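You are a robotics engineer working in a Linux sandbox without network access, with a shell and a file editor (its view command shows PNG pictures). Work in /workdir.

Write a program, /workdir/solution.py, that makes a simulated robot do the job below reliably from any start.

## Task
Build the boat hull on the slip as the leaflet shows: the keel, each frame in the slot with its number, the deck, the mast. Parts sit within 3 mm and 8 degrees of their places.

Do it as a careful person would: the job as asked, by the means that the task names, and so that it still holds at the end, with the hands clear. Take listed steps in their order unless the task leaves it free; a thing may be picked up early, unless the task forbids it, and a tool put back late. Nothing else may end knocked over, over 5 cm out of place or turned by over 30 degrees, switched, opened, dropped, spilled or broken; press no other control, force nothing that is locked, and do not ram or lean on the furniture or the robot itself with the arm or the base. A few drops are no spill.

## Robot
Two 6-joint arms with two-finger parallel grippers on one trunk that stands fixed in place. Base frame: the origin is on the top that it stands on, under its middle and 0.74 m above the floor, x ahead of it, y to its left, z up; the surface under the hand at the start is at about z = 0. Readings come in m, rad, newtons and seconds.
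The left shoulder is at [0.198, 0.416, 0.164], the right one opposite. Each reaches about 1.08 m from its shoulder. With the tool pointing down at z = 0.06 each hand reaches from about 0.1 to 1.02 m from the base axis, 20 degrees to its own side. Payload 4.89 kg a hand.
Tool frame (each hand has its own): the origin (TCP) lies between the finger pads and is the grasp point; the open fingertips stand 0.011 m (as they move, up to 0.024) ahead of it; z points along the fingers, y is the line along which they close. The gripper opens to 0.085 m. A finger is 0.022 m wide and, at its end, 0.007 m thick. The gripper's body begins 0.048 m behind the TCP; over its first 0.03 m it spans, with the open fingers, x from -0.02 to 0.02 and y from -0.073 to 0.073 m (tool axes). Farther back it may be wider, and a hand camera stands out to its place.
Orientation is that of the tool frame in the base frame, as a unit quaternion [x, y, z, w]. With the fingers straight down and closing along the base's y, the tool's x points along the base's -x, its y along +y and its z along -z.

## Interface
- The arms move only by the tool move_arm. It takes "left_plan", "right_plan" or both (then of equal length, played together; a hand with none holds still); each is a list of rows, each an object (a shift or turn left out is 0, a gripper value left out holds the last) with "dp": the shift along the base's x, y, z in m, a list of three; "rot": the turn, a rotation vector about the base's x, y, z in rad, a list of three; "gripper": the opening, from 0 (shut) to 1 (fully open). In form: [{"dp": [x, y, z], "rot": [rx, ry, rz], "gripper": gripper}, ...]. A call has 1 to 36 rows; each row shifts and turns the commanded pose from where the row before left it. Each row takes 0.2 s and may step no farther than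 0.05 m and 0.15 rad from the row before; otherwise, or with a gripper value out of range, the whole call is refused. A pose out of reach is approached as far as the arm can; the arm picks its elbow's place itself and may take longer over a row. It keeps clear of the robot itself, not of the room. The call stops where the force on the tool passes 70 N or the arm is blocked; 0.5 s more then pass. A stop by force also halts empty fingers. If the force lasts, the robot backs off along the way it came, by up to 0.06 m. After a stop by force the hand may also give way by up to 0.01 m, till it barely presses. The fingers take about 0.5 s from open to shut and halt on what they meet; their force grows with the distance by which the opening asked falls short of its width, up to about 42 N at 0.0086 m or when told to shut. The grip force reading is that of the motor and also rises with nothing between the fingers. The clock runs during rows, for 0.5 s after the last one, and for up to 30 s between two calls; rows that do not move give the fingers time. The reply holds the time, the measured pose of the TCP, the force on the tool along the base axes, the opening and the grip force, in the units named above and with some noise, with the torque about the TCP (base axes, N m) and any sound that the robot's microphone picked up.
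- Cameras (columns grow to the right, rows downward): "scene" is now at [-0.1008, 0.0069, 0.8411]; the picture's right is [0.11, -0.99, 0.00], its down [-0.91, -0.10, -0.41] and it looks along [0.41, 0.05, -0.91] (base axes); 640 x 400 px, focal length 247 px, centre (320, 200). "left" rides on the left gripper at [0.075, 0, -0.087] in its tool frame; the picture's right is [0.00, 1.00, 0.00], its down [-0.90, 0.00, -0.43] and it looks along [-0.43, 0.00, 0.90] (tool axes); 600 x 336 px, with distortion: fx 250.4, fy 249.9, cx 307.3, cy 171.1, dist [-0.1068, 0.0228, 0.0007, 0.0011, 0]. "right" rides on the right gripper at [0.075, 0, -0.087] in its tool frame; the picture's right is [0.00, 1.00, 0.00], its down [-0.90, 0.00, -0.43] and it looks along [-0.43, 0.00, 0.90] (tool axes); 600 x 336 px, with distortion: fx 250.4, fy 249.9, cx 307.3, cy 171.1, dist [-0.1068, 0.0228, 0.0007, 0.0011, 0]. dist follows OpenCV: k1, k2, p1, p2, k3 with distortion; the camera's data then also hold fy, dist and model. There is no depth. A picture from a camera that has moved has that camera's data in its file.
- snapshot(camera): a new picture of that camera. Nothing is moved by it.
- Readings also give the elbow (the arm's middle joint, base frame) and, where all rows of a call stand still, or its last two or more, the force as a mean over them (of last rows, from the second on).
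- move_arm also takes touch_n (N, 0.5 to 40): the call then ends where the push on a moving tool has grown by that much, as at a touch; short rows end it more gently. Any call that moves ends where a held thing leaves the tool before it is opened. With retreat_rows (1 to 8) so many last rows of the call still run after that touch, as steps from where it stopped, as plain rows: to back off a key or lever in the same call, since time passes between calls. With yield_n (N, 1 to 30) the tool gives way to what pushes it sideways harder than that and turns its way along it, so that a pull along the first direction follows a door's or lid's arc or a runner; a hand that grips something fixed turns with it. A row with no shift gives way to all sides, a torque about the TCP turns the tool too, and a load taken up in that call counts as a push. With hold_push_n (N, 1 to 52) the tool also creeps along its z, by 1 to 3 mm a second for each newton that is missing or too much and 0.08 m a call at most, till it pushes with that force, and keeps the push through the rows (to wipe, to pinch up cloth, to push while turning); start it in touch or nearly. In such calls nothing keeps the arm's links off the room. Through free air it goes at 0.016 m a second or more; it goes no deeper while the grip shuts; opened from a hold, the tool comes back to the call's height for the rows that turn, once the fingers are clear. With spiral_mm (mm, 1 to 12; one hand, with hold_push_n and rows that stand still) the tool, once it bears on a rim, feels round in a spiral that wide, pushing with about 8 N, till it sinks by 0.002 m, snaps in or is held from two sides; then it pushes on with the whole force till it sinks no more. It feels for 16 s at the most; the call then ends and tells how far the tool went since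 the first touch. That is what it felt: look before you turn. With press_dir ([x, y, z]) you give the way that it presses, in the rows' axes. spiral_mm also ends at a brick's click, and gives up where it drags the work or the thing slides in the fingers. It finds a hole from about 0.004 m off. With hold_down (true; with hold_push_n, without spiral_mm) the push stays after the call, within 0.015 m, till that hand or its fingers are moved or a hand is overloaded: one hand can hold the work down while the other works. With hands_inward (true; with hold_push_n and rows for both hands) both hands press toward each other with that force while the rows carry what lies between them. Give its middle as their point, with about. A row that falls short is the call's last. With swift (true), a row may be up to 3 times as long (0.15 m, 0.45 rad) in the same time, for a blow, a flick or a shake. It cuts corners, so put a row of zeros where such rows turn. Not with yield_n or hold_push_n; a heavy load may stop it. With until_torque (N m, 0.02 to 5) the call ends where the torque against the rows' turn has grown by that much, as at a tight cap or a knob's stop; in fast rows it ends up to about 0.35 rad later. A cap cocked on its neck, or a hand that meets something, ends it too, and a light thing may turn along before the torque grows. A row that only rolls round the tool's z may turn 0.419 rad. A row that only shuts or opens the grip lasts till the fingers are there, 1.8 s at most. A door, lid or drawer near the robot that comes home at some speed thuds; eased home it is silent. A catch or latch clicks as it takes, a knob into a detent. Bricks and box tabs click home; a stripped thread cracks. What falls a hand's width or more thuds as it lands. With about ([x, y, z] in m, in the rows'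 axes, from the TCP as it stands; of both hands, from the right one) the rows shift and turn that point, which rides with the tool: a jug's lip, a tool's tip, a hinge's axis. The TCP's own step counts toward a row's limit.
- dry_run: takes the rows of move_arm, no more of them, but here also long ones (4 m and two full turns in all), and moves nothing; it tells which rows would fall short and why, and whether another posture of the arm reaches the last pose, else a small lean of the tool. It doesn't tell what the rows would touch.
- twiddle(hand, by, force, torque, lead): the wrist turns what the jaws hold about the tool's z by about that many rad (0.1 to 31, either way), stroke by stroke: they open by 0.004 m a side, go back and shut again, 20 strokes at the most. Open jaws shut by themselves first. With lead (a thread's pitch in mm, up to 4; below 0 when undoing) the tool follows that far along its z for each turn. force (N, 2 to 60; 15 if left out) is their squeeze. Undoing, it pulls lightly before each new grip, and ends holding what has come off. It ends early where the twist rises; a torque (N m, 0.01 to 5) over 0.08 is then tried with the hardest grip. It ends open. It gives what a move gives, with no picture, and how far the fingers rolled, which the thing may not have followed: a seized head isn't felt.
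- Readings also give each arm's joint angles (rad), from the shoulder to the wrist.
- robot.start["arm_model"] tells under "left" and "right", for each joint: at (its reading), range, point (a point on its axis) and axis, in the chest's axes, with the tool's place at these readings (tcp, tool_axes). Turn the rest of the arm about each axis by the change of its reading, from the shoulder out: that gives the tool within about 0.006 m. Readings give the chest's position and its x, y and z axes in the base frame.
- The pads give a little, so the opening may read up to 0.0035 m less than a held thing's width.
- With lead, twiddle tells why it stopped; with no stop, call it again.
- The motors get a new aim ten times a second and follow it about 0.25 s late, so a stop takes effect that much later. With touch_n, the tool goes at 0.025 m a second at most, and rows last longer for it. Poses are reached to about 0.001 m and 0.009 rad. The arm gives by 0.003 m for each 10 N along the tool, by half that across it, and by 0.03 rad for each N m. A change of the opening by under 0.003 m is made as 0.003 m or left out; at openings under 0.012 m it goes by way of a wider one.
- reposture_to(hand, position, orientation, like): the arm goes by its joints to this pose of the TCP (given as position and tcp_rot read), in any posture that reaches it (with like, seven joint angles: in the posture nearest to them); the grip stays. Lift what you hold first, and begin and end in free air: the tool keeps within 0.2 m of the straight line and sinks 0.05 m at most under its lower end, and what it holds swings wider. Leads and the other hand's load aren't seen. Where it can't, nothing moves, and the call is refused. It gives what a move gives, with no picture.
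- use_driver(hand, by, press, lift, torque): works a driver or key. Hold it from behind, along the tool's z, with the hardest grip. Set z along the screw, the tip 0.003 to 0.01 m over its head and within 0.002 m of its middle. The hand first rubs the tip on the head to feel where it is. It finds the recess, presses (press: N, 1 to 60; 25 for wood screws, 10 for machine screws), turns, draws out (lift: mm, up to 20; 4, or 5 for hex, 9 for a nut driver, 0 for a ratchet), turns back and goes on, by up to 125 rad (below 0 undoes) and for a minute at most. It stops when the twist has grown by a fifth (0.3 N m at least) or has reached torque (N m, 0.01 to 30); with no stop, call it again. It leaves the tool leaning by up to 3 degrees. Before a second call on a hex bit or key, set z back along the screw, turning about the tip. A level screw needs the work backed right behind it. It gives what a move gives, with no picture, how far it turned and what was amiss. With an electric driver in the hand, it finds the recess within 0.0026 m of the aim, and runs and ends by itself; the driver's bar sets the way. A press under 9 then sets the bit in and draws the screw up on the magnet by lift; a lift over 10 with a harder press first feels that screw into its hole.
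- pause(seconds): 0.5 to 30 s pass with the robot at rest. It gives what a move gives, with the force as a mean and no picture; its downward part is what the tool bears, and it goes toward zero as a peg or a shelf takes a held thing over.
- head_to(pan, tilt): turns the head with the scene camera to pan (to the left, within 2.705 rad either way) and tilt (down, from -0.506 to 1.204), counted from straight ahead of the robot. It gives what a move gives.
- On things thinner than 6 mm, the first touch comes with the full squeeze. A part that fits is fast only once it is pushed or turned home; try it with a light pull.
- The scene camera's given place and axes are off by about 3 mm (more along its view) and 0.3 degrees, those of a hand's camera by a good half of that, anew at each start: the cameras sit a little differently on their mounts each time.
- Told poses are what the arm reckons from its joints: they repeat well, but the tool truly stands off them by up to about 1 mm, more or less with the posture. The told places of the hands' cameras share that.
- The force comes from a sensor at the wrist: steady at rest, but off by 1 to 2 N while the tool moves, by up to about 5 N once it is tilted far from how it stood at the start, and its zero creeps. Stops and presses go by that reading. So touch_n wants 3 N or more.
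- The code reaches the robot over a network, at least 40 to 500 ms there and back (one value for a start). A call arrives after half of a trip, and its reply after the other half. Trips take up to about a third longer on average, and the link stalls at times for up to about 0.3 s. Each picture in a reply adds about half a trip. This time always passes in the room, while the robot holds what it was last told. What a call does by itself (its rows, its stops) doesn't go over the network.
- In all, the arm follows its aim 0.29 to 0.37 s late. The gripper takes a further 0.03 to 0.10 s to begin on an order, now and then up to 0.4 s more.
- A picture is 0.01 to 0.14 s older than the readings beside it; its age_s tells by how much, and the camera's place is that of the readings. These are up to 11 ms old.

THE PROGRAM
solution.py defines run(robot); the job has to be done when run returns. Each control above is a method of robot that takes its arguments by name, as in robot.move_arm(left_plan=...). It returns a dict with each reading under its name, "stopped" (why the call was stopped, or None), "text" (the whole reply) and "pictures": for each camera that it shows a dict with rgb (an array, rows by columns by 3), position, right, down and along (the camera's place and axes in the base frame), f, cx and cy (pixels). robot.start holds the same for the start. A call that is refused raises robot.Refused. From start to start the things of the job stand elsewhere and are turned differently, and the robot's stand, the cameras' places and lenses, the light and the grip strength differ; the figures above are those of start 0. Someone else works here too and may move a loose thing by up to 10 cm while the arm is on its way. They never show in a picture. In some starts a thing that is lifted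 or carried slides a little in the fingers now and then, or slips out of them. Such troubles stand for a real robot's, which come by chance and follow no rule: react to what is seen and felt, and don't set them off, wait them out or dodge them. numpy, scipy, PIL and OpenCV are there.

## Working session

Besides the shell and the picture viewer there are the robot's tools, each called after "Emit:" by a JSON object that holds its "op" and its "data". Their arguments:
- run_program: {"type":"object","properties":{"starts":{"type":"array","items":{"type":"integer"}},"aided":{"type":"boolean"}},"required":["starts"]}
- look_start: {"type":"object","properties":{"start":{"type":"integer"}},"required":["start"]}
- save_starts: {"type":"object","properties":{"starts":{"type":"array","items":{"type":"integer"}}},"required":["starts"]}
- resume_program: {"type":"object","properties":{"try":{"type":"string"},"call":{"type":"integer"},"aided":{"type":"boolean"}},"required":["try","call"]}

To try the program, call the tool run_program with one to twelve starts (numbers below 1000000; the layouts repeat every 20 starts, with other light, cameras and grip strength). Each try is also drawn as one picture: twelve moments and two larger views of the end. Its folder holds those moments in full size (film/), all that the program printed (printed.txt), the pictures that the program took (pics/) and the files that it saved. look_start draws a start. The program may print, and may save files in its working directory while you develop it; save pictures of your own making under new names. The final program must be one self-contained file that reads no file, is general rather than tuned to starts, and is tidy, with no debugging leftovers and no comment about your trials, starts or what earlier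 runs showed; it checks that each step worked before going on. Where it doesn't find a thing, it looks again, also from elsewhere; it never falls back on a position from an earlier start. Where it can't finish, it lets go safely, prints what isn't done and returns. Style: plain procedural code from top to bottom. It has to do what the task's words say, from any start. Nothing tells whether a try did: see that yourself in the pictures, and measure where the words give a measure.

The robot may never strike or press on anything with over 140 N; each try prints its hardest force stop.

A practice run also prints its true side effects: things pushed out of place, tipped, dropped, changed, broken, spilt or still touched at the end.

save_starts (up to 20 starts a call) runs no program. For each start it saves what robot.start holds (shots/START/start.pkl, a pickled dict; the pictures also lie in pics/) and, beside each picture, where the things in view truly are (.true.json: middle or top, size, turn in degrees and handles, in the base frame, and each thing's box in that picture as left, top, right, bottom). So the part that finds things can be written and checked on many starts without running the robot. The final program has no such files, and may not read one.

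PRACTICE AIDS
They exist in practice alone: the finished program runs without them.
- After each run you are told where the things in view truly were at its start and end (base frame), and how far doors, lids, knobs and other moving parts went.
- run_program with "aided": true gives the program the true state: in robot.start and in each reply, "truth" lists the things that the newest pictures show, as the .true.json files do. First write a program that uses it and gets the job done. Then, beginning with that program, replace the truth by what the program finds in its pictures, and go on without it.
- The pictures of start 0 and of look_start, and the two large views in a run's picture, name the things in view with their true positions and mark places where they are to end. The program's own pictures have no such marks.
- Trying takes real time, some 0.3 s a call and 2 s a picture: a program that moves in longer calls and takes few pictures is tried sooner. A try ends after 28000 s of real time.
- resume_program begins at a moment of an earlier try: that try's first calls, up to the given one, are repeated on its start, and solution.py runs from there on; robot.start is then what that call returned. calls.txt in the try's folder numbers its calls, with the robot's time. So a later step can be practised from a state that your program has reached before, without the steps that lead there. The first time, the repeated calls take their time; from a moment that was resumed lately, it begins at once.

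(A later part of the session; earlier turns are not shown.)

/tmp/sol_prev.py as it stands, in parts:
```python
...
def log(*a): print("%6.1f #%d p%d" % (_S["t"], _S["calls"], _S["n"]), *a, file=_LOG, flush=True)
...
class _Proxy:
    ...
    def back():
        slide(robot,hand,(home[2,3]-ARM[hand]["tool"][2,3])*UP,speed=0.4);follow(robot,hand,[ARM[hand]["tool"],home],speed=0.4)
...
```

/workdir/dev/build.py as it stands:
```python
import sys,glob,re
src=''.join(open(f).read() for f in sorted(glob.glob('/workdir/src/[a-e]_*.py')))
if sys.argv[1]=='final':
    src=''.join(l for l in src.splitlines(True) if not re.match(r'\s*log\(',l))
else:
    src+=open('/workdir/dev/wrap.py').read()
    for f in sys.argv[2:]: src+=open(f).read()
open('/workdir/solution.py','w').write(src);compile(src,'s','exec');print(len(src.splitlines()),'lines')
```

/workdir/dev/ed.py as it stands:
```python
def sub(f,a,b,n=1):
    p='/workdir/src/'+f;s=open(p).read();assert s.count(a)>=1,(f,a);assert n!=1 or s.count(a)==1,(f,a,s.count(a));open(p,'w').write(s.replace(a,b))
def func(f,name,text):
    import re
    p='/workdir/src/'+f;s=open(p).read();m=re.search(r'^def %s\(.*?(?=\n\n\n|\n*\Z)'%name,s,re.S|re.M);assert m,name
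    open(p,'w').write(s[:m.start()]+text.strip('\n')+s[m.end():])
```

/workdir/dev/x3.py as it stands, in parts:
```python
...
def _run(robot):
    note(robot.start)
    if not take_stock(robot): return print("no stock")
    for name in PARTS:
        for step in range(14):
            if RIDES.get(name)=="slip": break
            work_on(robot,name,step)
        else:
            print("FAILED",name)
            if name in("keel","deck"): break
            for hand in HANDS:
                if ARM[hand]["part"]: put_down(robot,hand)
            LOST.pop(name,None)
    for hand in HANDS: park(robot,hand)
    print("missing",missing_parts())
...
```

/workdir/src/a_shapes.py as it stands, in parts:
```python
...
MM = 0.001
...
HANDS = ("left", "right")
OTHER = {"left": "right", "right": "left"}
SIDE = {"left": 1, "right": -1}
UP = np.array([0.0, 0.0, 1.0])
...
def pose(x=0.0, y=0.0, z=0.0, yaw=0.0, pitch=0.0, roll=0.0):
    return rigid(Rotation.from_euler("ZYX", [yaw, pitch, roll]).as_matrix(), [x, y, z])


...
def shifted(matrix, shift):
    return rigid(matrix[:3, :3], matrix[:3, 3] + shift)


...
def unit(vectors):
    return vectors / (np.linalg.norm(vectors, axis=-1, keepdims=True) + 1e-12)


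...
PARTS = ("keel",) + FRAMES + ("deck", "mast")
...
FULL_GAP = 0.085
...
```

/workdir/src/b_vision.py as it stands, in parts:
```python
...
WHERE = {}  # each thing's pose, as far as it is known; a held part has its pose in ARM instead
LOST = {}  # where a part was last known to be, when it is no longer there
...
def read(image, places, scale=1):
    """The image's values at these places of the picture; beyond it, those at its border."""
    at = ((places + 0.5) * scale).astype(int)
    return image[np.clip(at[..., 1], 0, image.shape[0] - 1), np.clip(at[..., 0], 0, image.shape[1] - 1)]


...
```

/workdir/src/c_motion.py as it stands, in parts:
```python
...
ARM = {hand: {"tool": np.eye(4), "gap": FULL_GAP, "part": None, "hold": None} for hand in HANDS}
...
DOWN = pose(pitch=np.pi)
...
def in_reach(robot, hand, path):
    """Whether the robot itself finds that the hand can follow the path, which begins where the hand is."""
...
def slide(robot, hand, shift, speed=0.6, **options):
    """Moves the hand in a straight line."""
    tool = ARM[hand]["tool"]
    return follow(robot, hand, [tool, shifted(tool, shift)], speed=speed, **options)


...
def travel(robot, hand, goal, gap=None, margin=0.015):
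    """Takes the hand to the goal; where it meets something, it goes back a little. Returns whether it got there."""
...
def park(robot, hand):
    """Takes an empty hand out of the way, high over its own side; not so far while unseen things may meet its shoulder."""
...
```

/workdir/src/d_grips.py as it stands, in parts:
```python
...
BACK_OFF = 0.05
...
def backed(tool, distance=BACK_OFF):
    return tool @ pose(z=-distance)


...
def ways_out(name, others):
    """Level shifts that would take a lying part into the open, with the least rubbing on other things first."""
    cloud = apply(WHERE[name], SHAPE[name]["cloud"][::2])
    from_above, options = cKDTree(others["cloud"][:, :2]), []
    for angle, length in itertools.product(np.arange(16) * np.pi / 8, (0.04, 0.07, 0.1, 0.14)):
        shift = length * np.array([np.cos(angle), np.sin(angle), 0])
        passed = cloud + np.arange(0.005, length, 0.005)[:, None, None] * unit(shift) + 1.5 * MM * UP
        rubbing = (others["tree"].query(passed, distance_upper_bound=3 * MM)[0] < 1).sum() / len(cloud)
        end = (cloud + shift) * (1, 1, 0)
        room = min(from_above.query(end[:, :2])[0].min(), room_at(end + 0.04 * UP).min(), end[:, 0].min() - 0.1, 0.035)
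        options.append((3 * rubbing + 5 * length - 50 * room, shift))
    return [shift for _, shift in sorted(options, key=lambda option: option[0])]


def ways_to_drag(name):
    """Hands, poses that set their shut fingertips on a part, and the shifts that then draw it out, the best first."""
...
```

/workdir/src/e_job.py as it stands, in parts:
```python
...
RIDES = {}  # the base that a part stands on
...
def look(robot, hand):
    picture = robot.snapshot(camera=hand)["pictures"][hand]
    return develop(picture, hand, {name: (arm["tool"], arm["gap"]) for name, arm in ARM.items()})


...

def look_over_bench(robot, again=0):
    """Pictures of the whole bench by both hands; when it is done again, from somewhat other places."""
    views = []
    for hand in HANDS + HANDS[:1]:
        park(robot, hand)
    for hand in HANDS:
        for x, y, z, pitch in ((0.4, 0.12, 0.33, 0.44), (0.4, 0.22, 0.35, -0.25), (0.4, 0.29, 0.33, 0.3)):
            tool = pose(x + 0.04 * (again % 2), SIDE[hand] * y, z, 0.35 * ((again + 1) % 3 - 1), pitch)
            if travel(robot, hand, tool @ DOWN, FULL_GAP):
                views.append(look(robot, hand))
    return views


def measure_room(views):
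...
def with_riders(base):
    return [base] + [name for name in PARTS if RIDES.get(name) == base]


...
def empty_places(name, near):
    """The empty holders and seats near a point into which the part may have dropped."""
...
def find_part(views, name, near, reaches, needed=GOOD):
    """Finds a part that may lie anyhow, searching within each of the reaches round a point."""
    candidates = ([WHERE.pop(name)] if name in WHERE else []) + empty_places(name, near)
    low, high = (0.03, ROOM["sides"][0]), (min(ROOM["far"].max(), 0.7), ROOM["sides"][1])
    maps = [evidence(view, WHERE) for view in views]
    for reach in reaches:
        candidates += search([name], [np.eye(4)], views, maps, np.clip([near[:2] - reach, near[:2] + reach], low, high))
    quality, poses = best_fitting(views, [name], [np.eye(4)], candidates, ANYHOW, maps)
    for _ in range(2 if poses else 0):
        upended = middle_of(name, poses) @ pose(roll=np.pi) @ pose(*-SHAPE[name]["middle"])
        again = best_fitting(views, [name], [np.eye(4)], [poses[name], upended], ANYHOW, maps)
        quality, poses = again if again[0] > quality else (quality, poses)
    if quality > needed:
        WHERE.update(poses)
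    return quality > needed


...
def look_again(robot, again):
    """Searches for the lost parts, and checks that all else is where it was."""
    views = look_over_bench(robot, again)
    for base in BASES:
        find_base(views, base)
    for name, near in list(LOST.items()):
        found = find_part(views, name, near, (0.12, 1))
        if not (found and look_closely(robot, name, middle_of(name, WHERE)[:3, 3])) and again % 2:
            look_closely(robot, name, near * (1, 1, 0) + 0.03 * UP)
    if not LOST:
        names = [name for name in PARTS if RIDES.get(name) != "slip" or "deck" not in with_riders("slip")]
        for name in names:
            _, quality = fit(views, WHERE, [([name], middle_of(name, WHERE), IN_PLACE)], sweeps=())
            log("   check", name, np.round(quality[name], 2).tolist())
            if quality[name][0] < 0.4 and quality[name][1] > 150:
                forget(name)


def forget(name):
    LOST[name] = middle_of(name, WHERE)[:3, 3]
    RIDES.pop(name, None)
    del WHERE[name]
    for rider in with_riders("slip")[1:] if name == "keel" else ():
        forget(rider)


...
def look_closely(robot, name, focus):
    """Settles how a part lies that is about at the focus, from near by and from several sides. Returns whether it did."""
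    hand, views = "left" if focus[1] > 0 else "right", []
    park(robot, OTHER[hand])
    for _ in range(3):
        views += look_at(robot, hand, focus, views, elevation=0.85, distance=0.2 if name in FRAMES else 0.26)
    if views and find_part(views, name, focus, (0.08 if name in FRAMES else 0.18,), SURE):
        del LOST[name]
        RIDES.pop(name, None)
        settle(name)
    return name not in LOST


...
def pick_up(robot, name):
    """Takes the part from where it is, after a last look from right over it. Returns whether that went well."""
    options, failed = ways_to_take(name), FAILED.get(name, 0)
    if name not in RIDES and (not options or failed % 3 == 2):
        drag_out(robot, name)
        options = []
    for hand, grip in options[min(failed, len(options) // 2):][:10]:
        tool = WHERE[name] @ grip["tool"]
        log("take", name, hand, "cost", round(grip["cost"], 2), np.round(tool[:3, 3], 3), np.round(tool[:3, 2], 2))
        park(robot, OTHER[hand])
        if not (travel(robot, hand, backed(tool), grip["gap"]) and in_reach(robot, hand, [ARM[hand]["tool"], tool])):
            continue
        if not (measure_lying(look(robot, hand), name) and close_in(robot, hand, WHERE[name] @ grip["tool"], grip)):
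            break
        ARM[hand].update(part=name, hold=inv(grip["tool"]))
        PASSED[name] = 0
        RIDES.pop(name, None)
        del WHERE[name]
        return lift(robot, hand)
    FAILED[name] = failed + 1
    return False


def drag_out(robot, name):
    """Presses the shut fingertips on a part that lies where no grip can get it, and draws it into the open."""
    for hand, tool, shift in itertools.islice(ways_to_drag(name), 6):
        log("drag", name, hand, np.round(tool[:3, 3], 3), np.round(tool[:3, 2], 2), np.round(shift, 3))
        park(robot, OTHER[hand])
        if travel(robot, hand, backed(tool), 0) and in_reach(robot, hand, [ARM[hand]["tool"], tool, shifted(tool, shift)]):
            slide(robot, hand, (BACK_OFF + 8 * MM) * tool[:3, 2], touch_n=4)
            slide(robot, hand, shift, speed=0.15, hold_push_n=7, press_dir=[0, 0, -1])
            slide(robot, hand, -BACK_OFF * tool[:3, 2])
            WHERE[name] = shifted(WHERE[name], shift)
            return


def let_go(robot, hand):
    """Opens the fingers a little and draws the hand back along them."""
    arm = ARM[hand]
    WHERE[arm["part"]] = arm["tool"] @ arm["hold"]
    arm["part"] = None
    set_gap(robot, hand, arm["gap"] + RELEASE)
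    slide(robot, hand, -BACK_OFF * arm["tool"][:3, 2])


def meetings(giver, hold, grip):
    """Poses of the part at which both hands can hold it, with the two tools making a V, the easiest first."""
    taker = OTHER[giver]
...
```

```bash
cd /workdir && grep -h " drag " runs/01[1-7]*/log.txt | wc -l; grep -c INJECT runs/01[1-7]*/log.txt | tr '\n' ' '; for r in runs/01[67]*; do grep -A6 " drag " $r/log.txt | grep -v "candidate\|dry" | cut -c1-190 | sed "s|^|${r#runs/} |"; done | head -70
```

```text
12
runs/011_start19/log.txt:0 runs/013_start0/log.txt:0 runs/014_start0/log.txt:0 runs/014_start1/log.txt:0 runs/014_start2/log.txt:0 runs/014_start3/log.txt:0 runs/014_start4/log.txt:0 runs/014_start6/log.txt:0 runs/015_start0/log.txt:0 runs/015_start10/log.txt:0 runs/015_start5/log.txt:0 runs/015_start7/log.txt:0 runs/015_start8/log.txt:0 runs/015_start9/log.txt:0 runs/016_start11/log.txt:8 runs/016_start12/log.txt:7 runs/016_start13/log.txt:8 runs/017_start14/log.txt:8 runs/017_start15/log.txt:8 runs/017_start16/log.txt:7 runs/017_start17/log.txt:8 016_start12  625.6 #355 p86 drag frame 3 right [0.444 0.065 0.03 ] [ 0.  0. -1.] [ 0.015 -0.037  0.   ]
016_start12  646.4 #361 p86 STOP stopped in row 5 (right hand): the force on the tool changed by as much as was asked; the commanded pose now l [[0.3, -0.9, 0.6]]
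016_start12  649.0 #362 p86 MOVED frame 3 [0.443, 0.064, 0.003] -116.0 -> [0.456, 0.036, 0.003] -116.0 90
016_start12  650.9 #363 p86 == frame 3 attempt 4 hand None lost ['frame 3']
016_start12 --
016_start12 1264.0 #698 p171 drag deck right [ 0.492 -0.073  0.051] [ 0. -0. -1.] [0.   0.04 0.  ]
016_start12 1281.8 #702 p171 STOP stopped in row 5 (right hand): the force on the tool changed by as much as was asked; the commanded pose now l [[0.9, -0.6, 0.9]]
016_start12 1284.4 #703 p171 MOVED deck [0.492, -0.073, 0.012] -69.0 -> [0.493, -0.034, 0.012] -69.0 180
016_start12 1286.3 #704 p171 == deck attempt 8 hand None lost ['deck']
016_start12 --
016_start12 1491.5 #815 p200 drag deck right [ 0.493 -0.033  0.051] [ 0. -0. -1.] [-0.   -0.04  0.  ]
016_start12 1509.8 #819 p200 STOP stopped in row 5 (right hand): the force on the tool changed by as much as was asked; the commanded pose now l [[-0.6, -1.0, 0.4]]
016_start12 1512.5 #820 p200 MOVED deck [0.493, -0.034, 0.012] -69.0 -> [0.493, -0.072, 0.012] -69.0 179
016_start12 1517.8 #823 p200 END cpu 376
016_start13 1177.5 #626 p164 drag mast right [ 0.449 -0.346  0.038] [ 0.  0. -1.] [ 0.054 -0.129  0.   ]
016_start13 1191.8 #630 p164 STOP stopped in row 4 (right hand): the force on the tool changed by as much as was asked; the commanded pose now l [[-0.2, -0.4, 1.6]]
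016_start13 1197.9 #631 p164 MOVED mast [0.446, -0.345, 0.013] -59.0 -> [0.448, -0.351, 0.013] 121.0 90
016_start13 1199.8 #632 p164 == mast attempt 4 hand None lost ['mast']
016_start13 --
016_start13 1256.7 #663 p173 drag mast right [ 0.45  -0.351  0.037] [ 0.  0. -1.] [ 0.054 -0.129  0.   ]
016_start13 1271.9 #667 p173 STOP stopped in row 4 (right hand): the force on the tool changed by as much as was asked; the commanded pose now l [[-0.3, -0.2, 0.0]]
016_start13 1278.0 #668 p173 MOVED mast [0.449, -0.351, 0.013] 121.0 -> [0.452, -0.359, 0.013] 121.0 90
016_start13 1279.8 #669 p173 == mast attempt 6 hand None lost ['mast']
016_start13 --
016_start13 1334.0 #700 p182 drag mast right [ 0.454 -0.359  0.039] [ 0.  0. -1.] [ 0.038 -0.092  0.   ]
016_start13 1345.5 #704 p182 STOP stopped in row 4 (right hand): the force on the tool changed by as much as was asked; the commanded pose now l [[0.0, 0.2, 0.1]]
016_start13 1350.2 #705 p182 MOVED mast [0.452, -0.359, 0.013] 121.0 -> [0.455, -0.368, 0.013] -59.0 90
016_start13 1352.2 #706 p182 == mast attempt 8 hand None lost ['mast']
016_start13 --
016_start13 1405.0 #737 p191 drag mast right [ 0.459 -0.369  0.038] [ 0.  0. -1.] [ 0.038 -0.092  0.   ]
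016_start13 1419.1 #741 p191 STOP stopped in row 4 (right hand): the force on the tool changed by as much as was asked; the commanded pose now l [[0.0, 0.1, 1.0]]
016_start13 1423.8 #742 p191 MOVED mast [0.455, -0.368, 0.013] -59.0 -> [0.458, -0.375, 0.013] -59.0 90
016_start13 1425.7 #743 p191 == mast attempt 10 hand None lost ['mast']
017_start14  538.7 #252 p64 drag frame 2 left [0.288 0.217 0.037] [ 0. -0. -1.] [-0.   -0.07  0.  ]
017_start14  558.9 #256 p64 STOP stopped in row 5 (left hand): the force on the tool changed by as much as was asked; the commanded pose now li [[0.3, -1.1, 1.4]]
017_start14  561.3 #257 p64 STOP stopped in row 8 (left hand): the force on the tool passed its limit at 70 N (the readings are from after the  [[-0.8, -0.3, 0.3]]
017_start14  563.3 #258 p64 == frame 2 attempt 4 hand None lost ['frame 2']
017_start14 --
017_start14  625.5 #289 p73 drag frame 2 left [0.289 0.22  0.037] [ 0. -0. -1.] [-0.   -0.07  0.  ]
017_start14  646.3 #293 p73 STOP stopped in row 4 (left hand): the force on the tool changed by as much as was asked; the commanded pose now li [[-0.8, -0.4, 1.8]]
017_start14  649.8 #294 p73 MOVED frame 2 [0.287, 0.221, 0.01] -166.0 -> [0.288, 0.217, 0.009] -167.0 78
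017_start14  649.8 #294 p73 STOP stopped in row 13 (left hand): the force on the tool passed its limit at 70 N (the readings are from after the [[-1.6, -0.2, 2.2]]
017_start14  651.8 #295 p73 == frame 2 attempt 6 hand None lost ['frame 2']
017_start14 --
017_start14  773.6 #357 p91 drag frame 2 left [0.289 0.216 0.037] [ 0. -0. -1.] [-0.027 -0.065  0.   ]
017_start14  793.0 #361 p91 STOP stopped in row 5 (left hand): the force on the tool changed by as much as was asked; the commanded pose now li [[-0.4, -0.7, 1.9]]
017_start14  798.8 #363 p91 == frame 2 attempt 9 hand None lost ['frame 2']
017_start14 --
017_start14 1042.8 #484 p120 drag frame 3 right [ 0.373 -0.028  0.038] [ 0. -0. -1.] [0.   0.04 0.  ]
017_start14 1063.4 #488 p120 STOP stopped in row 5 (right hand): the force on the tool changed by as much as was asked; the commanded pose now l [[0.5, 0.0, 1.3]]
017_start14 1065.2 #489 p120 STOP stopped in row 5 (right hand): the force on the tool passed its limit at 70 N (the readings are from after the [[-0.3, 0.7, 0.8]]
017_start14 1067.2 #490 p120 == frame 3 attempt 4 hand None lost ['frame 3']
017_start17 1039.5 #616 p156 drag deck right [ 0.38  -0.026  0.057] [ 0.  0. -1.] [0.065 0.027 0.   ]
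017_start17 1059.1 #620 p156 STOP stopped in row 5 (right hand): the force on the tool changed by as much as was asked; the commanded pose now l [[0.2, 0.6, 1.9]]
017_start17 1062.6 #621 p156 MOVED deck [0.377, -0.025, 0.019] -86.0 -> [0.419, -0.006, 0.013] -85.0 0
017_start17 1064.4 #622 p156 == deck attempt 4 hand None lost ['deck']
```

```bash
cd /workdir && cat > /tmp/e.py <<'E'
exec(open('/workdir/dev/ed.py').read())
func('e_job.py','look_over_bench','''
def look_over_bench(robot, again=0):
    """Pictures of the whole bench by both hands; when it is done again, turned otherwise or looking farther back."""
    views = []
    for hand in HANDS + HANDS[:1]:
        park(robot, hand)
    for hand in HANDS:
        for y, z, pitch in ((0.12, 0.33, 0.44), (0.22, 0.35, -0.25), (0.29, 0.33, 0.3)):
            tool = pose(0.4, SIDE[hand] * y, z, 0.35 * ((again + 1) % 3 - 1), pitch + 0.3 * (again % 2))
            travel(robot, hand, tool @ DOWN, FULL_GAP)
            views.append(look(robot, hand))
    return views
''')
sub('e_job.py','''    candidates = ([WHERE.pop(name)] if name in WHERE else []) + empty_places(name, near)
''','''    RIDES.pop(name, None)
    candidates = ([WHERE.pop(name)] if name in WHERE else []) + empty_places(name, near)
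''')
sub('e_job.py','''        del LOST[name]
        RIDES.pop(name, None)
''','''        del LOST[name]
''')
sub('e_job.py','''    if not LOST:
        names = [name for name in PARTS if RIDES.get(name) != "slip" or "deck" not in with_riders("slip")]
        for name in names:
            _, quality''','''    for name in PARTS:
        if not LOST and (RIDES.get(name) != "slip" or RIDES.get("deck") != "slip"):
            _, quality''')
func('e_job.py','drag_out','''
def drag_out(robot, name):
    """Presses the shut fingertips on a part that lies where no grip can get it, and draws it into the open.

    It goes in short pulls, feeling down anew before each, and ends where one meets resistance.
    """
    for hand, tool, shift in itertools.islice(ways_to_drag(name), 6):
        log("drag", name, hand, np.round(tool[:3, 3], 3), np.round(tool[:3, 2], 2), np.round(shift, 3))
        park(robot, OTHER[hand])
        path = [tool, shifted(tool, shift)]
        if travel(robot, hand, backed(tool), 0) and in_reach(robot, hand, [ARM[hand]["tool"]] + path):
            pulls = round(np.linalg.norm(shift) / 0.02)
            slide(robot, hand, (BACK_OFF - 8 * MM) * tool[:3, 2], touch_n=4)
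            for _ in range(pulls):
                if slide(robot, hand, -0.016 * UP, speed=0.1, touch_n=4):
                    break
                slide(robot, hand, -2 * MM * UP)
                WHERE[name] = shifted(WHERE[name], shift / pulls)
                if not slide(robot, hand, shift / pulls, speed=0.15, touch_n=14):
                    break
                slide(robot, hand, 4 * MM * UP)
            slide(robot, hand, -BACK_OFF * tool[:3, 2])
            return
''')
sub('d_grips.py','''        options.append((3 * rubbing + 5 * length - 50 * room, shift))''','''        rolling = abs(unit(shift) @ WHERE[name][:3, 1]) if name == "mast" else 0
        options.append((3 * rubbing + 2 * rolling + 5 * length - 50 * room, shift))''')
E
python3 /tmp/e.py; cat dev/sum.py; python3 dev/build.py dev
```

```text
import os,sys,re,glob
for r in sys.argv[1:]:
  for run in sorted(glob.glob(f'/workdir/runs/{r}*')):
    L=open(run+'/log.txt').read().split('\n')
    n=lambda k:sum(k in l for l in L)
    P=[l for l in open(run+'/printed.txt').read().strip().split('\n') if 'slipped' not in l or not n('INJECT')]
    print('##',run.split('/')[-1],L[-2].strip(),'| dry',n(' dry '),'noway',n('no way'),'lineups',n('line up'),'|',' / '.join(P)[:200])
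    last='';shown=0;lastmv=None;seq={}
    for l in L:
        m=re.search(r'== (.*) attempt (\d+) hand (\w+) lost (.*)',l)
        s=None
        if m: cur=m[1];seq.setdefault(cur,[l.split()[0]+' ']).append('L' if m[1] in m[4] else {'None':'p','left':'l','right':'r'}[m[3]])
        elif 'hand over' in l: seq[cur].append('H')
        elif 'INJECT' in l: seq[cur].append('!')
        elif ' drag ' in l: seq[cur].append('D')
        elif 'MOVED' in l and not re.search(r'180.0 -> .*180.0',l): s=l
        elif any(k in l for k in('missed','TEXT','Error','refused')): s=l
        elif 'STOP' in l and 'changed by as much' not in l and 'left the tool' not in l and 'sank' not in l: s=l
        elif 'spiral to' in l: s=last+' '+l[l.find('spiral'):]
        elif 'let go None' in l or l.endswith('None') and ' held ' in l: s=l
        elif 'seat error' in l and 'let go' in last:
            e=[float(x) for x in re.findall(r'-?\d+\.\d*',l.split('[',1)[1])]
            if max(map(abs,e[:3]))>2.3 or e[6]>2.8: s=l
        if s and 'MOVED' in s:
            k=s.split()[1]
            if k==lastmv: s=None
            lastmv=k
        if s:
            shown+=1
            if shown<=int(os.environ.get('N',14)): print('  ',re.sub(r' +',' ',s)[:130])
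        if 'STOP' not in l: last=l
    odd={k:''.join(v) for k,v in seq.items() if len(v)>3}
    if odd: print('  ',' | '.join(k+' @'+v for k,v in odd.items()))
1856 lines
```

Emit:
{"op": "run_program", "data": {"starts": [21,22,23,24,26,31,32,33,38,39], "aided": true}}

```text
start 21: the program ran to its end; ended at 620 s after 371 calls; force stops 0; side effects: none; picture: runs/018_start21/film.png
truly, at the start (base frame, m): building slip middle [0.288, -0.024, 0.025], turned 142.0 degrees; boat keel middle [0.363, -0.233, 0.051], turned -5.0 degrees; bow frame middle [0.398, 0.326, 0.038], turned -78.0 degrees; fore frame middle [0.263, 0.298, 0.038], turned -78.0 degrees; midship frame middle [0.443, 0.336, 0.038], turned -78.0 degrees; aft frame middle [0.353, 0.317, 0.038], turned -78.0 degrees; stern frame middle [0.308, 0.307, 0.038], turned -78.0 degrees; boat deck middle [0.354, -0.325, 0.021], turned 175.0 degrees; boat mast middle [0.225, -0.368, 0.099], turned -95.0 degrees; leaflet middle [0.628, 0.038, 0.133], turned -90.0 degrees; pear bowl blank middle [0.68, 0.465, 0.021], turned -171.0 degrees; oak bowl blank middle [0.665, 0.585, 0.017], turned -126.0 degrees; frame rack board middle [0.353, 0.317, 0.016], turned -78.0 degrees; keel and deck board middle [0.357, -0.299, 0.017], turned -95.0 degrees
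truly, at the end (base frame, m): building slip middle [0.288, -0.024, 0.025], turned 142.0 degrees; boat keel middle [0.284, -0.021, 0.055], turned 142.0 degrees; bow frame middle [0.222, 0.028, 0.058], turned -128.0 degrees; fore frame middle [0.257, 0.001, 0.058], turned -128.0 degrees; midship frame middle [0.291, -0.026, 0.058], turned -128.0 degrees; aft frame middle [0.326, -0.053, 0.058], turned -128.0 degrees; stern frame middle [0.361, -0.08, 0.058], turned -128.0 degrees; boat deck middle [0.285, -0.021, 0.101], turned 142.0 degrees; boat mast middle [0.274, -0.013, 0.135], turned -48.0 degrees; frame rack board middle [0.351, 0.316, 0.016], turned -78.0 degrees; keel and deck board middle [0.357, -0.299, 0.017], turned -95.0 degrees; lime spindle blank middle [0.663, -0.45, 0.023], turned -169.0 degrees; pear bowl blank middle [0.68, 0.465, 0.021], turned -171.0 degrees; cherry spindle blank middle [0.655, -0.535, 0.018], turned 174.0 degrees
The keel slipped out of the right hand.
The frame 3 slipped out of the left hand.
The hull is built.

start 22: the program ran to its end; ended at 486 s after 272 calls; force stops 0; side effects: none; picture: runs/018_start22/film.png
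truly, at the start (base frame, m): building slip middle [0.319, 0.055, 0.025], turned 171.0 degrees; boat keel middle [0.352, -0.23, 0.051], turned 1.0 degrees; bow frame middle [0.385, 0.287, 0.038], turned -115.0 degrees; fore frame middle [0.259, 0.344, 0.038], turned -115.0 degrees; midship frame middle [0.427, 0.268, 0.038], turned -115.0 degrees; aft frame middle [0.343, 0.306, 0.038], turned -115.0 degrees; stern frame middle [0.301, 0.325, 0.038], turned -115.0 degrees; boat deck middle [0.351, -0.323, 0.021], turned -179.0 degrees; boat mast middle [0.226, -0.377, 0.099], turned -89.0 degrees; leaflet middle [0.615, 0.084, 0.133], turned -96.0 degrees; frame rack board middle [0.343, 0.306, 0.016], turned -115.0 degrees; pear bowl blank middle [0.68, 0.465, 0.021], turned -171.0 degrees; keel and deck board middle [0.352, -0.296, 0.017], turned -89.0 degrees; oak bowl blank middle [0.665, 0.585, 0.017], turned -126.0 degrees
truly, at the end (base frame, m): building slip middle [0.319, 0.055, 0.025], turned 171.0 degrees; boat keel middle [0.314, 0.056, 0.055], turned 171.0 degrees; bow frame middle [0.236, 0.068, 0.058], turned 81.0 degrees; fore frame middle [0.28, 0.061, 0.058], turned -99.0 degrees; midship frame middle [0.323, 0.054, 0.058], turned 81.0 degrees; aft frame middle [0.367, 0.047, 0.058], turned 81.0 degrees; stern frame middle [0.41, 0.041, 0.058], turned 81.0 degrees; boat deck middle [0.315, 0.056, 0.101], turned 171.0 degrees; boat mast middle [0.301, 0.057, 0.135], turned -39.0 degrees; frame rack board middle [0.342, 0.307, 0.016], turned -115.0 degrees; keel and deck board middle [0.352, -0.296, 0.017], turned -89.0 degrees; lime spindle blank middle [0.663, -0.45, 0.023], turned -169.0 degrees; leaflet middle [0.615, 0.084, 0.133],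 turned -96.0 degrees; pear bowl blank middle [0.68, 0.465, 0.021], turned -171.0 degrees; cherry spindle blank middle [0.655, -0.535, 0.018], turned 174.0 degrees
The hull is built.

start 23: the program ran to its end; ended at 489 s after 273 calls; force stops 0; side effects: none; picture: runs/018_start23/film.png
truly, at the start (base frame, m): building slip middle [0.318, -0.011, 0.025], turned 18.0 degrees; boat keel middle [0.345, -0.224, 0.051], turned 5.0 degrees; bow frame middle [0.382, 0.244, 0.038], turned -91.0 degrees; fore frame middle [0.244, 0.247, 0.038], turned -91.0 degrees; midship frame middle [0.428, 0.244, 0.038], turned -91.0 degrees; aft frame middle [0.336, 0.245, 0.038], turned -91.0 degrees; stern frame middle [0.29, 0.246, 0.038], turned -91.0 degrees; boat deck middle [0.41, -0.378, 0.021], turned -30.0 degrees; boat mast middle [0.231, -0.381, 0.099], turned -85.0 degrees; leaflet middle [0.633, 0.11, 0.133], turned -91.0 degrees; pear bowl blank middle [0.68, 0.465, 0.021], turned -171.0 degrees; frame rack board middle [0.336, 0.245, 0.016], turned -91.0 degrees; oak bowl blank middle [0.665, 0.585, 0.017], turned -126.0 degrees; keel and deck board middle [0.35, -0.289, 0.017], turned -85.0 degrees; lime spindle blank middle [0.663, -0.45, 0.023], turned -169.0 degrees
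truly, at the end (base frame, m): building slip middle [0.318, -0.011, 0.025], turned 18.0 degrees; boat keel middle [0.323, -0.009, 0.055], turned 18.0 degrees; bow frame middle [0.398, 0.015, 0.058], turned -72.0 degrees; fore frame middle [0.356, 0.002, 0.058], turned -72.0 degrees; midship frame middle [0.314, -0.012, 0.058], turned -72.0 degrees; aft frame middle [0.272, -0.026, 0.058], turned -72.0 degrees; stern frame middle [0.23, -0.04, 0.058], turned -72.0 degrees; boat deck middle [0.322, -0.01, 0.101], turned 18.0 degrees; boat mast middle [0.335, -0.006, 0.135], turned -11.0 degrees; keel and deck board middle [0.35, -0.289, 0.017], turned -85.0 degrees; frame rack board middle [0.338, 0.245, 0.016], turned -91.0 degrees; lime spindle blank middle [0.663, -0.45, 0.023], turned -169.0 degrees; leaflet middle [0.633, 0.11, 0.133], turned -91.0 degrees; pear bowl blank middle [0.68, 0.465, 0.021], turned -171.0 degrees; cherry spindle blank middle [0.655, -0.535, 0.018], turned 174.0 degrees
The hull is built.

start 24: the program ran to its end; ended at 430 s after 275 calls; force stops 0; side effects: none; picture: runs/018_start24/film.png
truly, at the start (base frame, m): building slip middle [0.342, -0.001, 0.025], turned -59.0 degrees; boat keel middle [0.347, -0.22, 0.051], turned 3.0 degrees; bow frame middle [0.39, 0.288, 0.038], turned -112.0 degrees; fore frame middle [0.262, 0.341, 0.038], turned -112.0 degrees; midship frame middle [0.432, 0.271, 0.038], turned -112.0 degrees; aft frame middle [0.347, 0.306, 0.038], turned -112.0 degrees; stern frame middle [0.305, 0.323, 0.038], turned -112.0 degrees; boat deck middle [0.351, -0.313, 0.021], turned -177.0 degrees; boat mast middle [0.229, -0.373, 0.099], turned -87.0 degrees; leaflet middle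 [0.628, 0.002, 0.133], turned -89.0 degrees; pear bowl blank middle [0.68, 0.465, 0.021], turned -171.0 degrees; frame rack board middle [0.347, 0.306, 0.016], turned -112.0 degrees; keel and deck board middle [0.35, -0.286, 0.017], turned -87.0 degrees; oak bowl blank middle [0.665, 0.585, 0.017], turned -126.0 degrees
truly, at the end (base frame, m): building slip middle [0.343, -0.001, 0.025], turned -59.0 degrees; boat keel middle [0.346, -0.006, 0.055], turned -59.0 degrees; bow frame middle [0.387, -0.073, 0.058], turned -149.0 degrees; fore frame middle [0.364, -0.036, 0.058], turned 32.0 degrees; midship frame middle [0.341, 0.002, 0.058], turned -148.0 degrees; aft frame middle [0.318, 0.039, 0.058], turned -149.0 degrees; stern frame middle [0.295, 0.077, 0.058], turned -149.0 degrees; boat deck middle [0.346, -0.006, 0.101], turned -58.0 degrees; boat mast middle [0.353, -0.017, 0.135], turned -29.0 degrees; frame rack board middle [0.346, 0.306, 0.016], turned -112.0 degrees; keel and deck board middle [0.35, -0.286, 0.017], turned -87.0 degrees; lime spindle blank middle [0.663, -0.45, 0.023], turned -169.0 degrees; pear bowl blank middle [0.68, 0.465, 0.021], turned -171.0 degrees; cherry spindle blank middle [0.655, -0.535, 0.018], turned 174.0 degrees
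The hull is built.

start 26: the program ran to its end; ended at 526 s after 281 calls; force stops 0; side effects: none; picture: runs/018_start26/film.png
truly, at the start (base frame, m): building slip middle [0.319, 0.002, 0.025], turned 153.0 degrees; boat keel middle [0.337, -0.213, 0.051], turned -2.0 degrees; bow frame middle [0.397, 0.307, 0.038], turned -85.0 degrees; fore frame middle [0.259, 0.295, 0.038], turned -85.0 degrees; midship frame middle [0.443, 0.311, 0.038], turned -85.0 degrees; aft frame middle [0.351, 0.303, 0.038], turned -85.0 degrees; stern frame middle [0.305, 0.299, 0.038], turned -85.0 degrees; boat deck middle [0.394, -0.338, 0.021], turned 1.0 degrees; boat mast middle [0.205, -0.355, 0.099], turned -92.0 degrees; leaflet middle [0.635, -0.024, 0.133], turned -89.0 degrees; pear bowl blank middle [0.68, 0.465, 0.021], turned -171.0 degrees; oak bowl blank middle [0.665, 0.585, 0.017], turned -126.0 degrees; keel and deck board middle [0.334, -0.279, 0.017], turned -92.0 degrees; frame rack board middle [0.351, 0.303, 0.016], turned -85.0 degrees
truly, at the end (base frame, m): building slip middle [0.319, 0.002, 0.025], turned 153.0 degrees; boat keel middle [0.314, 0.004, 0.055], turned 153.0 degrees; bow frame middle [0.244, 0.04, 0.058], turned -117.0 degrees; fore frame middle [0.283, 0.02, 0.058], turned -117.0 degrees; midship frame middle [0.322, 0.0, 0.058], turned -117.0 degrees; aft frame middle [0.361, -0.02, 0.058], turned -117.0 degrees; stern frame middle [0.4, -0.04, 0.058], turned -117.0 degrees; boat deck middle [0.313, 0.004, 0.101], turned 153.0 degrees; boat mast middle [0.302, 0.011, 0.135], turned -88.0 degrees; frame rack board middle [0.35, 0.303, 0.016], turned -85.0 degrees; keel and deck board middle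 [0.334, -0.279, 0.017], turned -92.0 degrees; lime spindle blank middle [0.663, -0.45, 0.023], turned -169.0 degrees; pear bowl blank middle [0.68, 0.465, 0.021], turned -171.0 degrees; cherry spindle blank middle [0.655, -0.535, 0.018], turned 174.0 degrees
The hull is built.

start 31: the program ran to its end; ended at 447 s after 285 calls; force stops 0; side effects: none; picture: runs/018_start31/film.png
truly, at the start (base frame, m): building slip middle [0.308, 0.018, 0.025], turned -70.0 degrees; boat keel middle [0.335, -0.221, 0.051], turned 5.0 degrees; bow frame middle [0.396, 0.285, 0.038], turned -114.0 degrees; fore frame middle [0.27, 0.341, 0.038], turned -114.0 degrees; midship frame middle [0.438, 0.266, 0.038], turned -114.0 degrees; aft frame middle [0.354, 0.304, 0.038], turned -114.0 degrees; stern frame middle [0.312, 0.322, 0.038], turned -114.0 degrees; boat deck middle [0.44, -0.318, 0.021], turned -170.0 degrees; boat mast middle [0.221, -0.377, 0.099], turned -85.0 degrees; leaflet middle [0.634, 0.037, 0.133], turned -92.0 degrees; frame rack board middle [0.354, 0.304, 0.016], turned -114.0 degrees; keel and deck board middle [0.34, -0.287, 0.017], turned -85.0 degrees; pear bowl blank middle [0.68, 0.465, 0.021], turned -171.0 degrees
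truly, at the end (base frame, m): building slip middle [0.308, 0.018, 0.025], turned -70.0 degrees; boat keel middle [0.31, 0.012, 0.055], turned -70.0 degrees; bow frame middle [0.338, -0.062, 0.058], turned -160.0 degrees; fore frame middle [0.322, -0.02, 0.058], turned -160.0 degrees; midship frame middle [0.307, 0.02, 0.058], turned -160.0 degrees; boat deck middle [0.311, 0.012, 0.101], turned -70.0 degrees; boat mast middle [0.315, -0.003, 0.135], turned -32.0 degrees; frame rack board middle [0.351, 0.305, 0.016], turned -114.0 degrees; keel and deck board middle [0.34, -0.287, 0.017], turned -85.0 degrees; lime spindle blank middle [0.663, -0.45, 0.023], turned -169.0 degrees; pear bowl blank middle [0.68, 0.465, 0.021], turned -171.0 degrees; cherry spindle blank middle [0.655, -0.535, 0.018], turned 174.0 degrees
The hull is built.

start 32: the program ran to its end; ended at 824 s after 398 calls; force stops 0; side effects: none; picture: runs/018_start32/film.png
truly, at the start (base frame, m): building slip middle [0.341, 0.064, 0.025], turned -121.0 degrees; boat keel middle [0.348, -0.164, 0.051], turned 2.0 degrees; bow frame middle [0.4, 0.374, 0.038], turned -77.0 degrees; fore frame middle [0.266, 0.343, 0.038], turned -77.0 degrees; midship frame middle [0.445, 0.385, 0.038], turned -77.0 degrees; aft frame middle [0.355, 0.364, 0.038], turned -77.0 degrees; stern frame middle [0.31, 0.353, 0.038], turned -77.0 degrees; boat deck middle [0.349, -0.257, 0.021], turned -178.0 degrees; boat mast middle [0.226, -0.314, 0.099], turned -88.0 degrees; leaflet middle [0.632, 0.081, 0.133], turned -88.0 degrees; frame rack board middle [0.355, 0.364, 0.016], turned -77.0 degrees; pear bowl blank middle [0.68, 0.515, 0.021], turned -171.0 degrees; oak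 bowl blank middle [0.665, 0.635, 0.017], turned -126.0 degrees; keel and deck board middle [0.349, -0.23, 0.017], turned -88.0 degrees
truly, at the end (base frame, m): building slip middle [0.341, 0.064, 0.025], turned -121.0 degrees; boat keel middle [0.338, 0.059, 0.055], turned -121.0 degrees; bow frame middle [0.298, -0.009, 0.058], turned 150.0 degrees; fore frame middle [0.321, 0.029, 0.058], turned 149.0 degrees; midship frame middle [0.343, 0.067, 0.058], turned 150.0 degrees; aft frame middle [0.365, 0.104, 0.058], turned 149.0 degrees; stern frame middle [0.387, 0.142, 0.058], turned 150.0 degrees; boat deck middle [0.338, 0.059, 0.101], turned -121.0 degrees; boat mast middle [0.332, 0.048, 0.135], turned -31.0 degrees; frame rack board middle [0.35, 0.363, 0.016], turned -76.0 degrees; keel and deck board middle [0.349, -0.23, 0.017], turned -88.0 degrees; lime spindle blank middle [0.663, -0.4, 0.023], turned -169.0 degrees; cherry spindle blank middle [0.655, -0.485, 0.018], turned 174.0 degrees; leaflet middle [0.632, 0.081, 0.133], turned -88.0 degrees; walnut spindle blank middle [0.64, -0.56, 0.021], turned -178.0 degrees; pear bowl blank middle [0.68, 0.515, 0.021], turned -171.0 degrees
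The frame 3 slipped out of the left hand.
The frame 4 slipped out of the left hand.
The frame 4 slipped out of the left hand.
The hull is built.

start 33: the program ran to its end; ended at 659 s after 364 calls; force stops 0; side effects: none; picture: runs/018_start33/film.png
truly, at the start (base frame, m): building slip middle [0.295, -0.006, 0.025], turned 168.0 degrees; boat keel middle [0.368, -0.227, 0.051], turned -1.0 degrees; bow frame middle [0.394, 0.274, 0.038], turned -115.0 degrees; fore frame middle [0.269, 0.332, 0.038], turned -115.0 degrees; midship frame middle [0.436, 0.255, 0.038], turned -115.0 degrees; aft frame middle [0.352, 0.294, 0.038], turned -115.0 degrees; stern frame middle [0.311, 0.313, 0.038], turned -115.0 degrees; boat deck middle [0.413, -0.336, 0.021], turned 4.0 degrees; boat mast middle [0.239, -0.372, 0.099], turned -91.0 degrees; pear bowl blank middle [0.68, 0.465, 0.021], turned -171.0 degrees; oak bowl blank middle [0.665, 0.585, 0.017], turned -126.0 degrees; leaflet middle [0.63, 0.01, 0.133], turned -90.0 degrees; frame rack board middle [0.352, 0.294, 0.016], turned -115.0 degrees; keel and deck board middle [0.366, -0.293, 0.017], turned -91.0 degrees
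truly, at the end (base frame, m): building slip middle [0.295, -0.006, 0.025], turned 168.0 degrees; boat keel middle [0.29, -0.005, 0.055], turned 168.0 degrees; bow frame middle [0.213, 0.011, 0.058], turned 78.0 degrees; fore frame middle [0.256, 0.002, 0.058], turned 78.0 degrees; midship frame middle [0.299, -0.007, 0.058], turned 78.0 degrees; aft frame middle [0.342, -0.016, 0.058], turned 78.0 degrees; stern frame middle [0.385, -0.026, 0.058], turned 78.0 degrees; boat deck middle [0.291, -0.005, 0.101], turned 168.0 degrees; boat mast middle [0.278, -0.003, 0.135], turned -13.0 degrees; frame rack board middle [0.351, 0.294, 0.016], turned -115.0 degrees; keel and deck board middle [0.366, -0.293, 0.017], turned -91.0 degrees; lime spindle blank middle [0.663, -0.45, 0.023], turned -169.0 degrees; pear bowl blank middle [0.68, 0.465, 0.021], turned -171.0 degrees; cherry spindle blank middle [0.655, -0.535, 0.018], turned 174.0 degrees
The frame 1 slipped out of the left hand.
The frame 4 slipped out of the left hand.
The hull is built.

start 38: the program ran to its end; ended at 440 s after 275 calls; force stops 0; side effects: none; picture: runs/018_start38/film.png
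truly, at the start (base frame, m): building slip middle [0.327, 0.024, 0.025], turned -167.0 degrees; boat keel middle [0.36, -0.228, 0.051], turned -2.0 degrees; bow frame middle [0.405, 0.295, 0.038], turned -87.0 degrees; fore frame middle [0.267, 0.287, 0.038], turned -87.0 degrees; midship frame middle [0.451, 0.298, 0.038], turned -87.0 degrees; aft frame middle [0.359, 0.293, 0.038], turned -87.0 degrees; stern frame middle [0.313, 0.29, 0.038], turned -87.0 degrees; boat deck middle [0.354, -0.321, 0.021], turned 178.0 degrees; boat mast middle [0.227, -0.369, 0.099], turned -92.0 degrees; oak bowl blank middle [0.665, 0.585, 0.017], turned -126.0 degrees; pear bowl blank middle [0.68, 0.465, 0.021], turned -171.0 degrees; leaflet middle [0.616, 0.095, 0.133], turned -92.0 degrees; frame rack board middle [0.359, 0.293, 0.016], turned -87.0 degrees; leaflet middle [0.569, 0.935, 0.303], turned -90.0 degrees; keel and deck board middle [0.356, -0.294, 0.017], turned -92.0 degrees
truly, at the end (base frame, m): building slip middle [0.327, 0.024, 0.025], turned -167.0 degrees; boat keel middle [0.322, 0.023, 0.055], turned -167.0 degrees; bow frame middle [0.245, 0.005, 0.058], turned -77.0 degrees; fore frame middle [0.288, 0.015, 0.058], turned -77.0 degrees; midship frame middle [0.33, 0.025, 0.058], turned -77.0 degrees; aft frame middle [0.373, 0.035, 0.058], turned -77.0 degrees; stern frame middle [0.416, 0.045, 0.058], turned -77.0 degrees; boat deck middle [0.322, 0.023, 0.101], turned -167.0 degrees; boat mast middle [0.309, 0.022, 0.135], turned -18.0 degrees; frame rack board middle [0.358, 0.293, 0.016], turned -87.0 degrees; keel and deck board middle [0.356, -0.294, 0.017], turned -92.0 degrees; lime spindle blank middle [0.663, -0.45, 0.023],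 turned -169.0 degrees; leaflet middle [0.616, 0.095, 0.133], turned -92.0 degrees; pear bowl blank middle [0.68, 0.465, 0.021], turned -171.0 degrees; cherry spindle blank middle [0.655, -0.535, 0.018], turned 174.0 degrees
The hull is built.

start 39: the program ran to its end; ended at 494 s after 321 calls; force stops 0; side effects: none; picture: runs/018_start39/film.png
truly, at the start (base frame, m): building slip middle [0.351, 0.001, 0.025], turned -106.0 degrees; boat keel middle [0.366, -0.214, 0.051], turned 0.0 degrees; bow frame middle [0.386, 0.321, 0.038], turned -62.0 degrees; fore frame middle [0.264, 0.256, 0.038], turned -62.0 degrees; midship frame middle [0.427, 0.343, 0.038], turned -62.0 degrees; aft frame middle [0.345, 0.3, 0.038], turned -62.0 degrees; stern frame middle [0.305, 0.278, 0.038], turned -62.0 degrees; boat deck middle [0.435, -0.357, 0.021], turned 161.0 degrees; boat mast middle [0.239, -0.36, 0.099], turned -90.0 degrees; leaflet middle [0.631, 0.047, 0.133], turned -91.0 degrees; frame rack board middle [0.345, 0.3, 0.016], turned -62.0 degrees; pear bowl blank middle [0.68, 0.465, 0.021], turned -171.0 degrees; oak bowl blank middle [0.665, 0.585, 0.017], turned -126.0 degrees; keel and deck board middle [0.365, -0.28, 0.017], turned -90.0 degrees
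truly, at the end (base frame, m): building slip middle [0.351, 0.001, 0.025], turned -106.0 degrees; boat keel middle [0.35, -0.005, 0.055], turned -106.0 degrees; bow frame middle [0.328, -0.081, 0.058], turned -16.0 degrees; fore frame middle [0.34, -0.039, 0.058], turned -16.0 degrees; midship frame middle [0.352, 0.003, 0.058], turned -16.0 degrees; aft frame middle [0.364, 0.046, 0.058], turned -16.0 degrees; stern frame middle [0.376, 0.088, 0.058], turned 164.0 degrees; boat deck middle [0.35, -0.005, 0.101], turned -106.0 degrees; boat mast middle [0.347, -0.019, 0.135], turned -46.0 degrees; frame rack board middle [0.345, 0.3, 0.016], turned -62.0 degrees; keel and deck board middle [0.365, -0.28, 0.017], turned -90.0 degrees; lime spindle blank middle [0.663, -0.45, 0.023], turned -169.0 degrees; pear bowl blank middle [0.68, 0.465, 0.021], turned -171.0 degrees; cherry spindle blank middle [0.655, -0.535, 0.018], turned 174.0 degrees
The frame 5 slipped out of the left hand.
The hull is built.
```

```bash
cd /workdir && python3 dev/sum.py 018; for r in 21 32 33 39; do grep -B4 "left the tool" runs/018_start$r/log.txt | cut -c1-150 | grep -v "candidate\|try" | sed "s/^/$r /"; done
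```

```text
## 018_start21 620.2 #371 p108 END cpu 168 | dry 0 noway 0 lineups 20 | The keel slipped out of the right hand. / The frame 3 slipped out of the left hand. / The hull is built.
   keel @86.7 prLpr | frame 3 @320.2 plLplHr
## 018_start22 485.6 #272 p86 END cpu 111 | dry 0 noway 0 lineups 20 | The hull is built.
## 018_start23 489.1 #273 p86 END cpu 116 | dry 1 noway 0 lineups 20 | The hull is built.
## 018_start24 430.3 #275 p88 END cpu 111 | dry 0 noway 0 lineups 21 | The hull is built.
## 018_start26 525.4 #281 p92 END cpu 114 | dry 0 noway 0 lineups 22 | The hull is built.
    440.5 #241 p78 lowered to 4.5 firm False spiral to -0.2
## 018_start31 446.6 #285 p94 END cpu 116 | dry 0 noway 0 lineups 23 | The hull is built.
    370.7 #238 p76 lowered to 9.1 firm False spiral to 5.4
## 018_start32 823.8 #398 p118 END cpu 210 | dry 0 noway 0 lineups 21 | The frame 3 slipped out of the left hand. / The frame 4 slipped out of the left hand. / The frame 4 slipped out of the left hand. / The hull is built.
    441.8 #207 p59 MOVED frame 4 [0.352, 0.367, 0.039] -77.0 -> [0.353, 0.363, 0.038] -77.0 0
   frame 3 @265.2 pLpl | frame 4 @417.7 pLpLpl
## 018_start33 658.8 #364 p112 END cpu 175 | dry 0 noway 0 lineups 22 | The frame 1 slipped out of the left hand. / The frame 4 slipped out of the left hand. / The hull is built.
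    582.2 #327 p100 lowered to 5.2 firm False spiral to 0.1
   frame 1 @138.7 plLpl | frame 4 @358.3 pLpl
## 018_start38 439.9 #275 p88 END cpu 115 | dry 0 noway 0 lineups 21 | The hull is built.
## 018_start39 494.1 #321 p96 END cpu 149 | dry 8 noway 1 lineups 20 | The frame 5 slipped out of the left hand. / The hull is built.
    301.3 #198 p61 MOVED frame 5 [0.28, 0.323, 0.042] 116.0 -> [0.285, 0.315, 0.036] -61.0 74
    411.4 #263 p78 TEXT ["left hand out of reach, approached as far as the arm can: row 4 (row 4: the arm would meet the robot's body
   frame 5 @283.2 pLpl
21   86.7 #50 p14 take keel right cost 0.0 [ 0.332 -0.231  0.058] [-0. -0. -1.]
21  119.4 #54 p15    before grip [0.98, 279.0] [0.95, 205.78] off(-0.5 -0.5 -0.3 tilt 0/0)
21  125.2 #57 p15    shut on 0.0059 for 0.006
21  126.9 #58 p15 == keel attempt 1 hand right lost []
21  129.0 #60 p15 STOP stopped in row 7 (right hand): the held thing left the tool; the commanded pose is now the measured one [[0.1, -0.8, 0.2]]
21 --
21  320.2 #178 p54 take frame 3 left cost 0.0 [0.443 0.335 0.074] [-0. -0. -1.]
21  331.1 #184 p55    before grip [0.82, 102.0] [0.85, 275.11] off(-0.7 -1.5 0.0 tilt 0/0)
21  336.9 #187 p55    shut on 0.0059 for 0.006
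21  338.9 #188 p55 == frame 3 attempt 1 hand left lost []
21  340.9 #190 p55 STOP stopped in row 6 (left hand): the held thing left the tool; the commanded pose is now the measured one [[1.4, -0.2, -0.2]]
32  265.2 #129 p40 takes 53 options 41
32  265.2 #129 p40 take frame 3 left cost 0.0 [0.443 0.385 0.074] [ 0. -0. -1.]
32  278.6 #135 p41    before grip [0.92, 100.0] [0.92, 348.74] off(-1.4 -0.3 0.0 tilt 0/0)
32  285.8 #138 p41    shut on 0.0061 for 0.006
32  287.6 #139 p41 STOP stopped in row 5 (left hand): the held thing left the tool; the commanded pose is now the measured one [[-0.1, -0.5, 0.1]]
32 --
32  417.7 #196 p58 takes 54 options 52
32  417.7 #196 p58 take frame 4 left cost 0.0 [0.354 0.363 0.074] [-0. -0. -1.]
32  431.1 #202 p59    before grip [0.82, 93.0] [0.94, 370.72] off(-0.3 0.2 0.1 tilt 0/0)
32  438.1 #205 p59    shut on 0.0061 for 0.006
32  440.0 #206 p59 STOP stopped in row 5 (left hand): the held thing left the tool; the commanded pose is now the measured one [[-0.1, -0.8, -0.2]]
32 --
32  513.8 #239 p68 takes 54 options 52
32  513.8 #239 p68 take frame 4 left cost 0.0 [0.351 0.362 0.074] [-0.01 -0.   -1.  ]
32  535.0 #243 p69    before grip [0.82, 91.0] [0.82, 19.71] off(-2.0 -0.2 0.2 tilt 0/0)
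32  542.0 #246 p69    shut on 0.0061 for 0.006
32  543.8 #247 p69 STOP stopped in row 5 (left hand): the held thing left the tool; the commanded pose is now the measured one [[0.0, -1.0, -0.2]]
33  138.7 #74 p22 take frame 1 left cost 0.0 [0.394 0.275 0.074] [ 0. -0. -1.]
33  153.3 #80 p23    before grip [0.55, 62.0] [0.81, 238.82] off(0.3 0.8 0.1 tilt 0/0)
33  159.2 #83 p23    shut on 0.0061 for 0.006
33  161.1 #84 p23 == frame 1 attempt 1 hand left lost []
33  165.3 #86 p23 STOP stopped in row 17 (left hand): the held thing left the tool; the commanded pose is now the measured one [[0.1, 0.2, 0.3]]
33 --
33  358.3 #198 p58 takes 47 options 47
33  358.3 #198 p58 take frame 4 left cost 0.0 [0.352 0.295 0.074] [ 0.  0. -1.]
33  373.1 #204 p59    before grip [0.77, 95.0] [0.91, 333.77] off(0.2 0.6 0.0 tilt 0/0)
33  378.9 #207 p59    shut on 0.0061 for 0.006
33  380.5 #208 p59 STOP stopped in row 5 (left hand): the held thing left the tool; the commanded pose is now the measured one [[0.2, -0.2, 0.0]]
39  283.2 #187 p60 takes 62 options 52
39  283.2 #187 p60 take frame 5 left cost 0.0 [0.305 0.279 0.074] [ 0. -0. -1.]
39  292.7 #193 p61    before grip [0.74, 72.0] [0.97, 390.44] off(0.1 0.7 0.0 tilt 0/0)
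39  298.2 #196 p61    shut on 0.0059 for 0.006
39  299.7 #197 p61 STOP stopped in row 5 (left hand): the held thing left the tool; the commanded pose is now the measured one [[0.6, 0.1, -0.5]]
```

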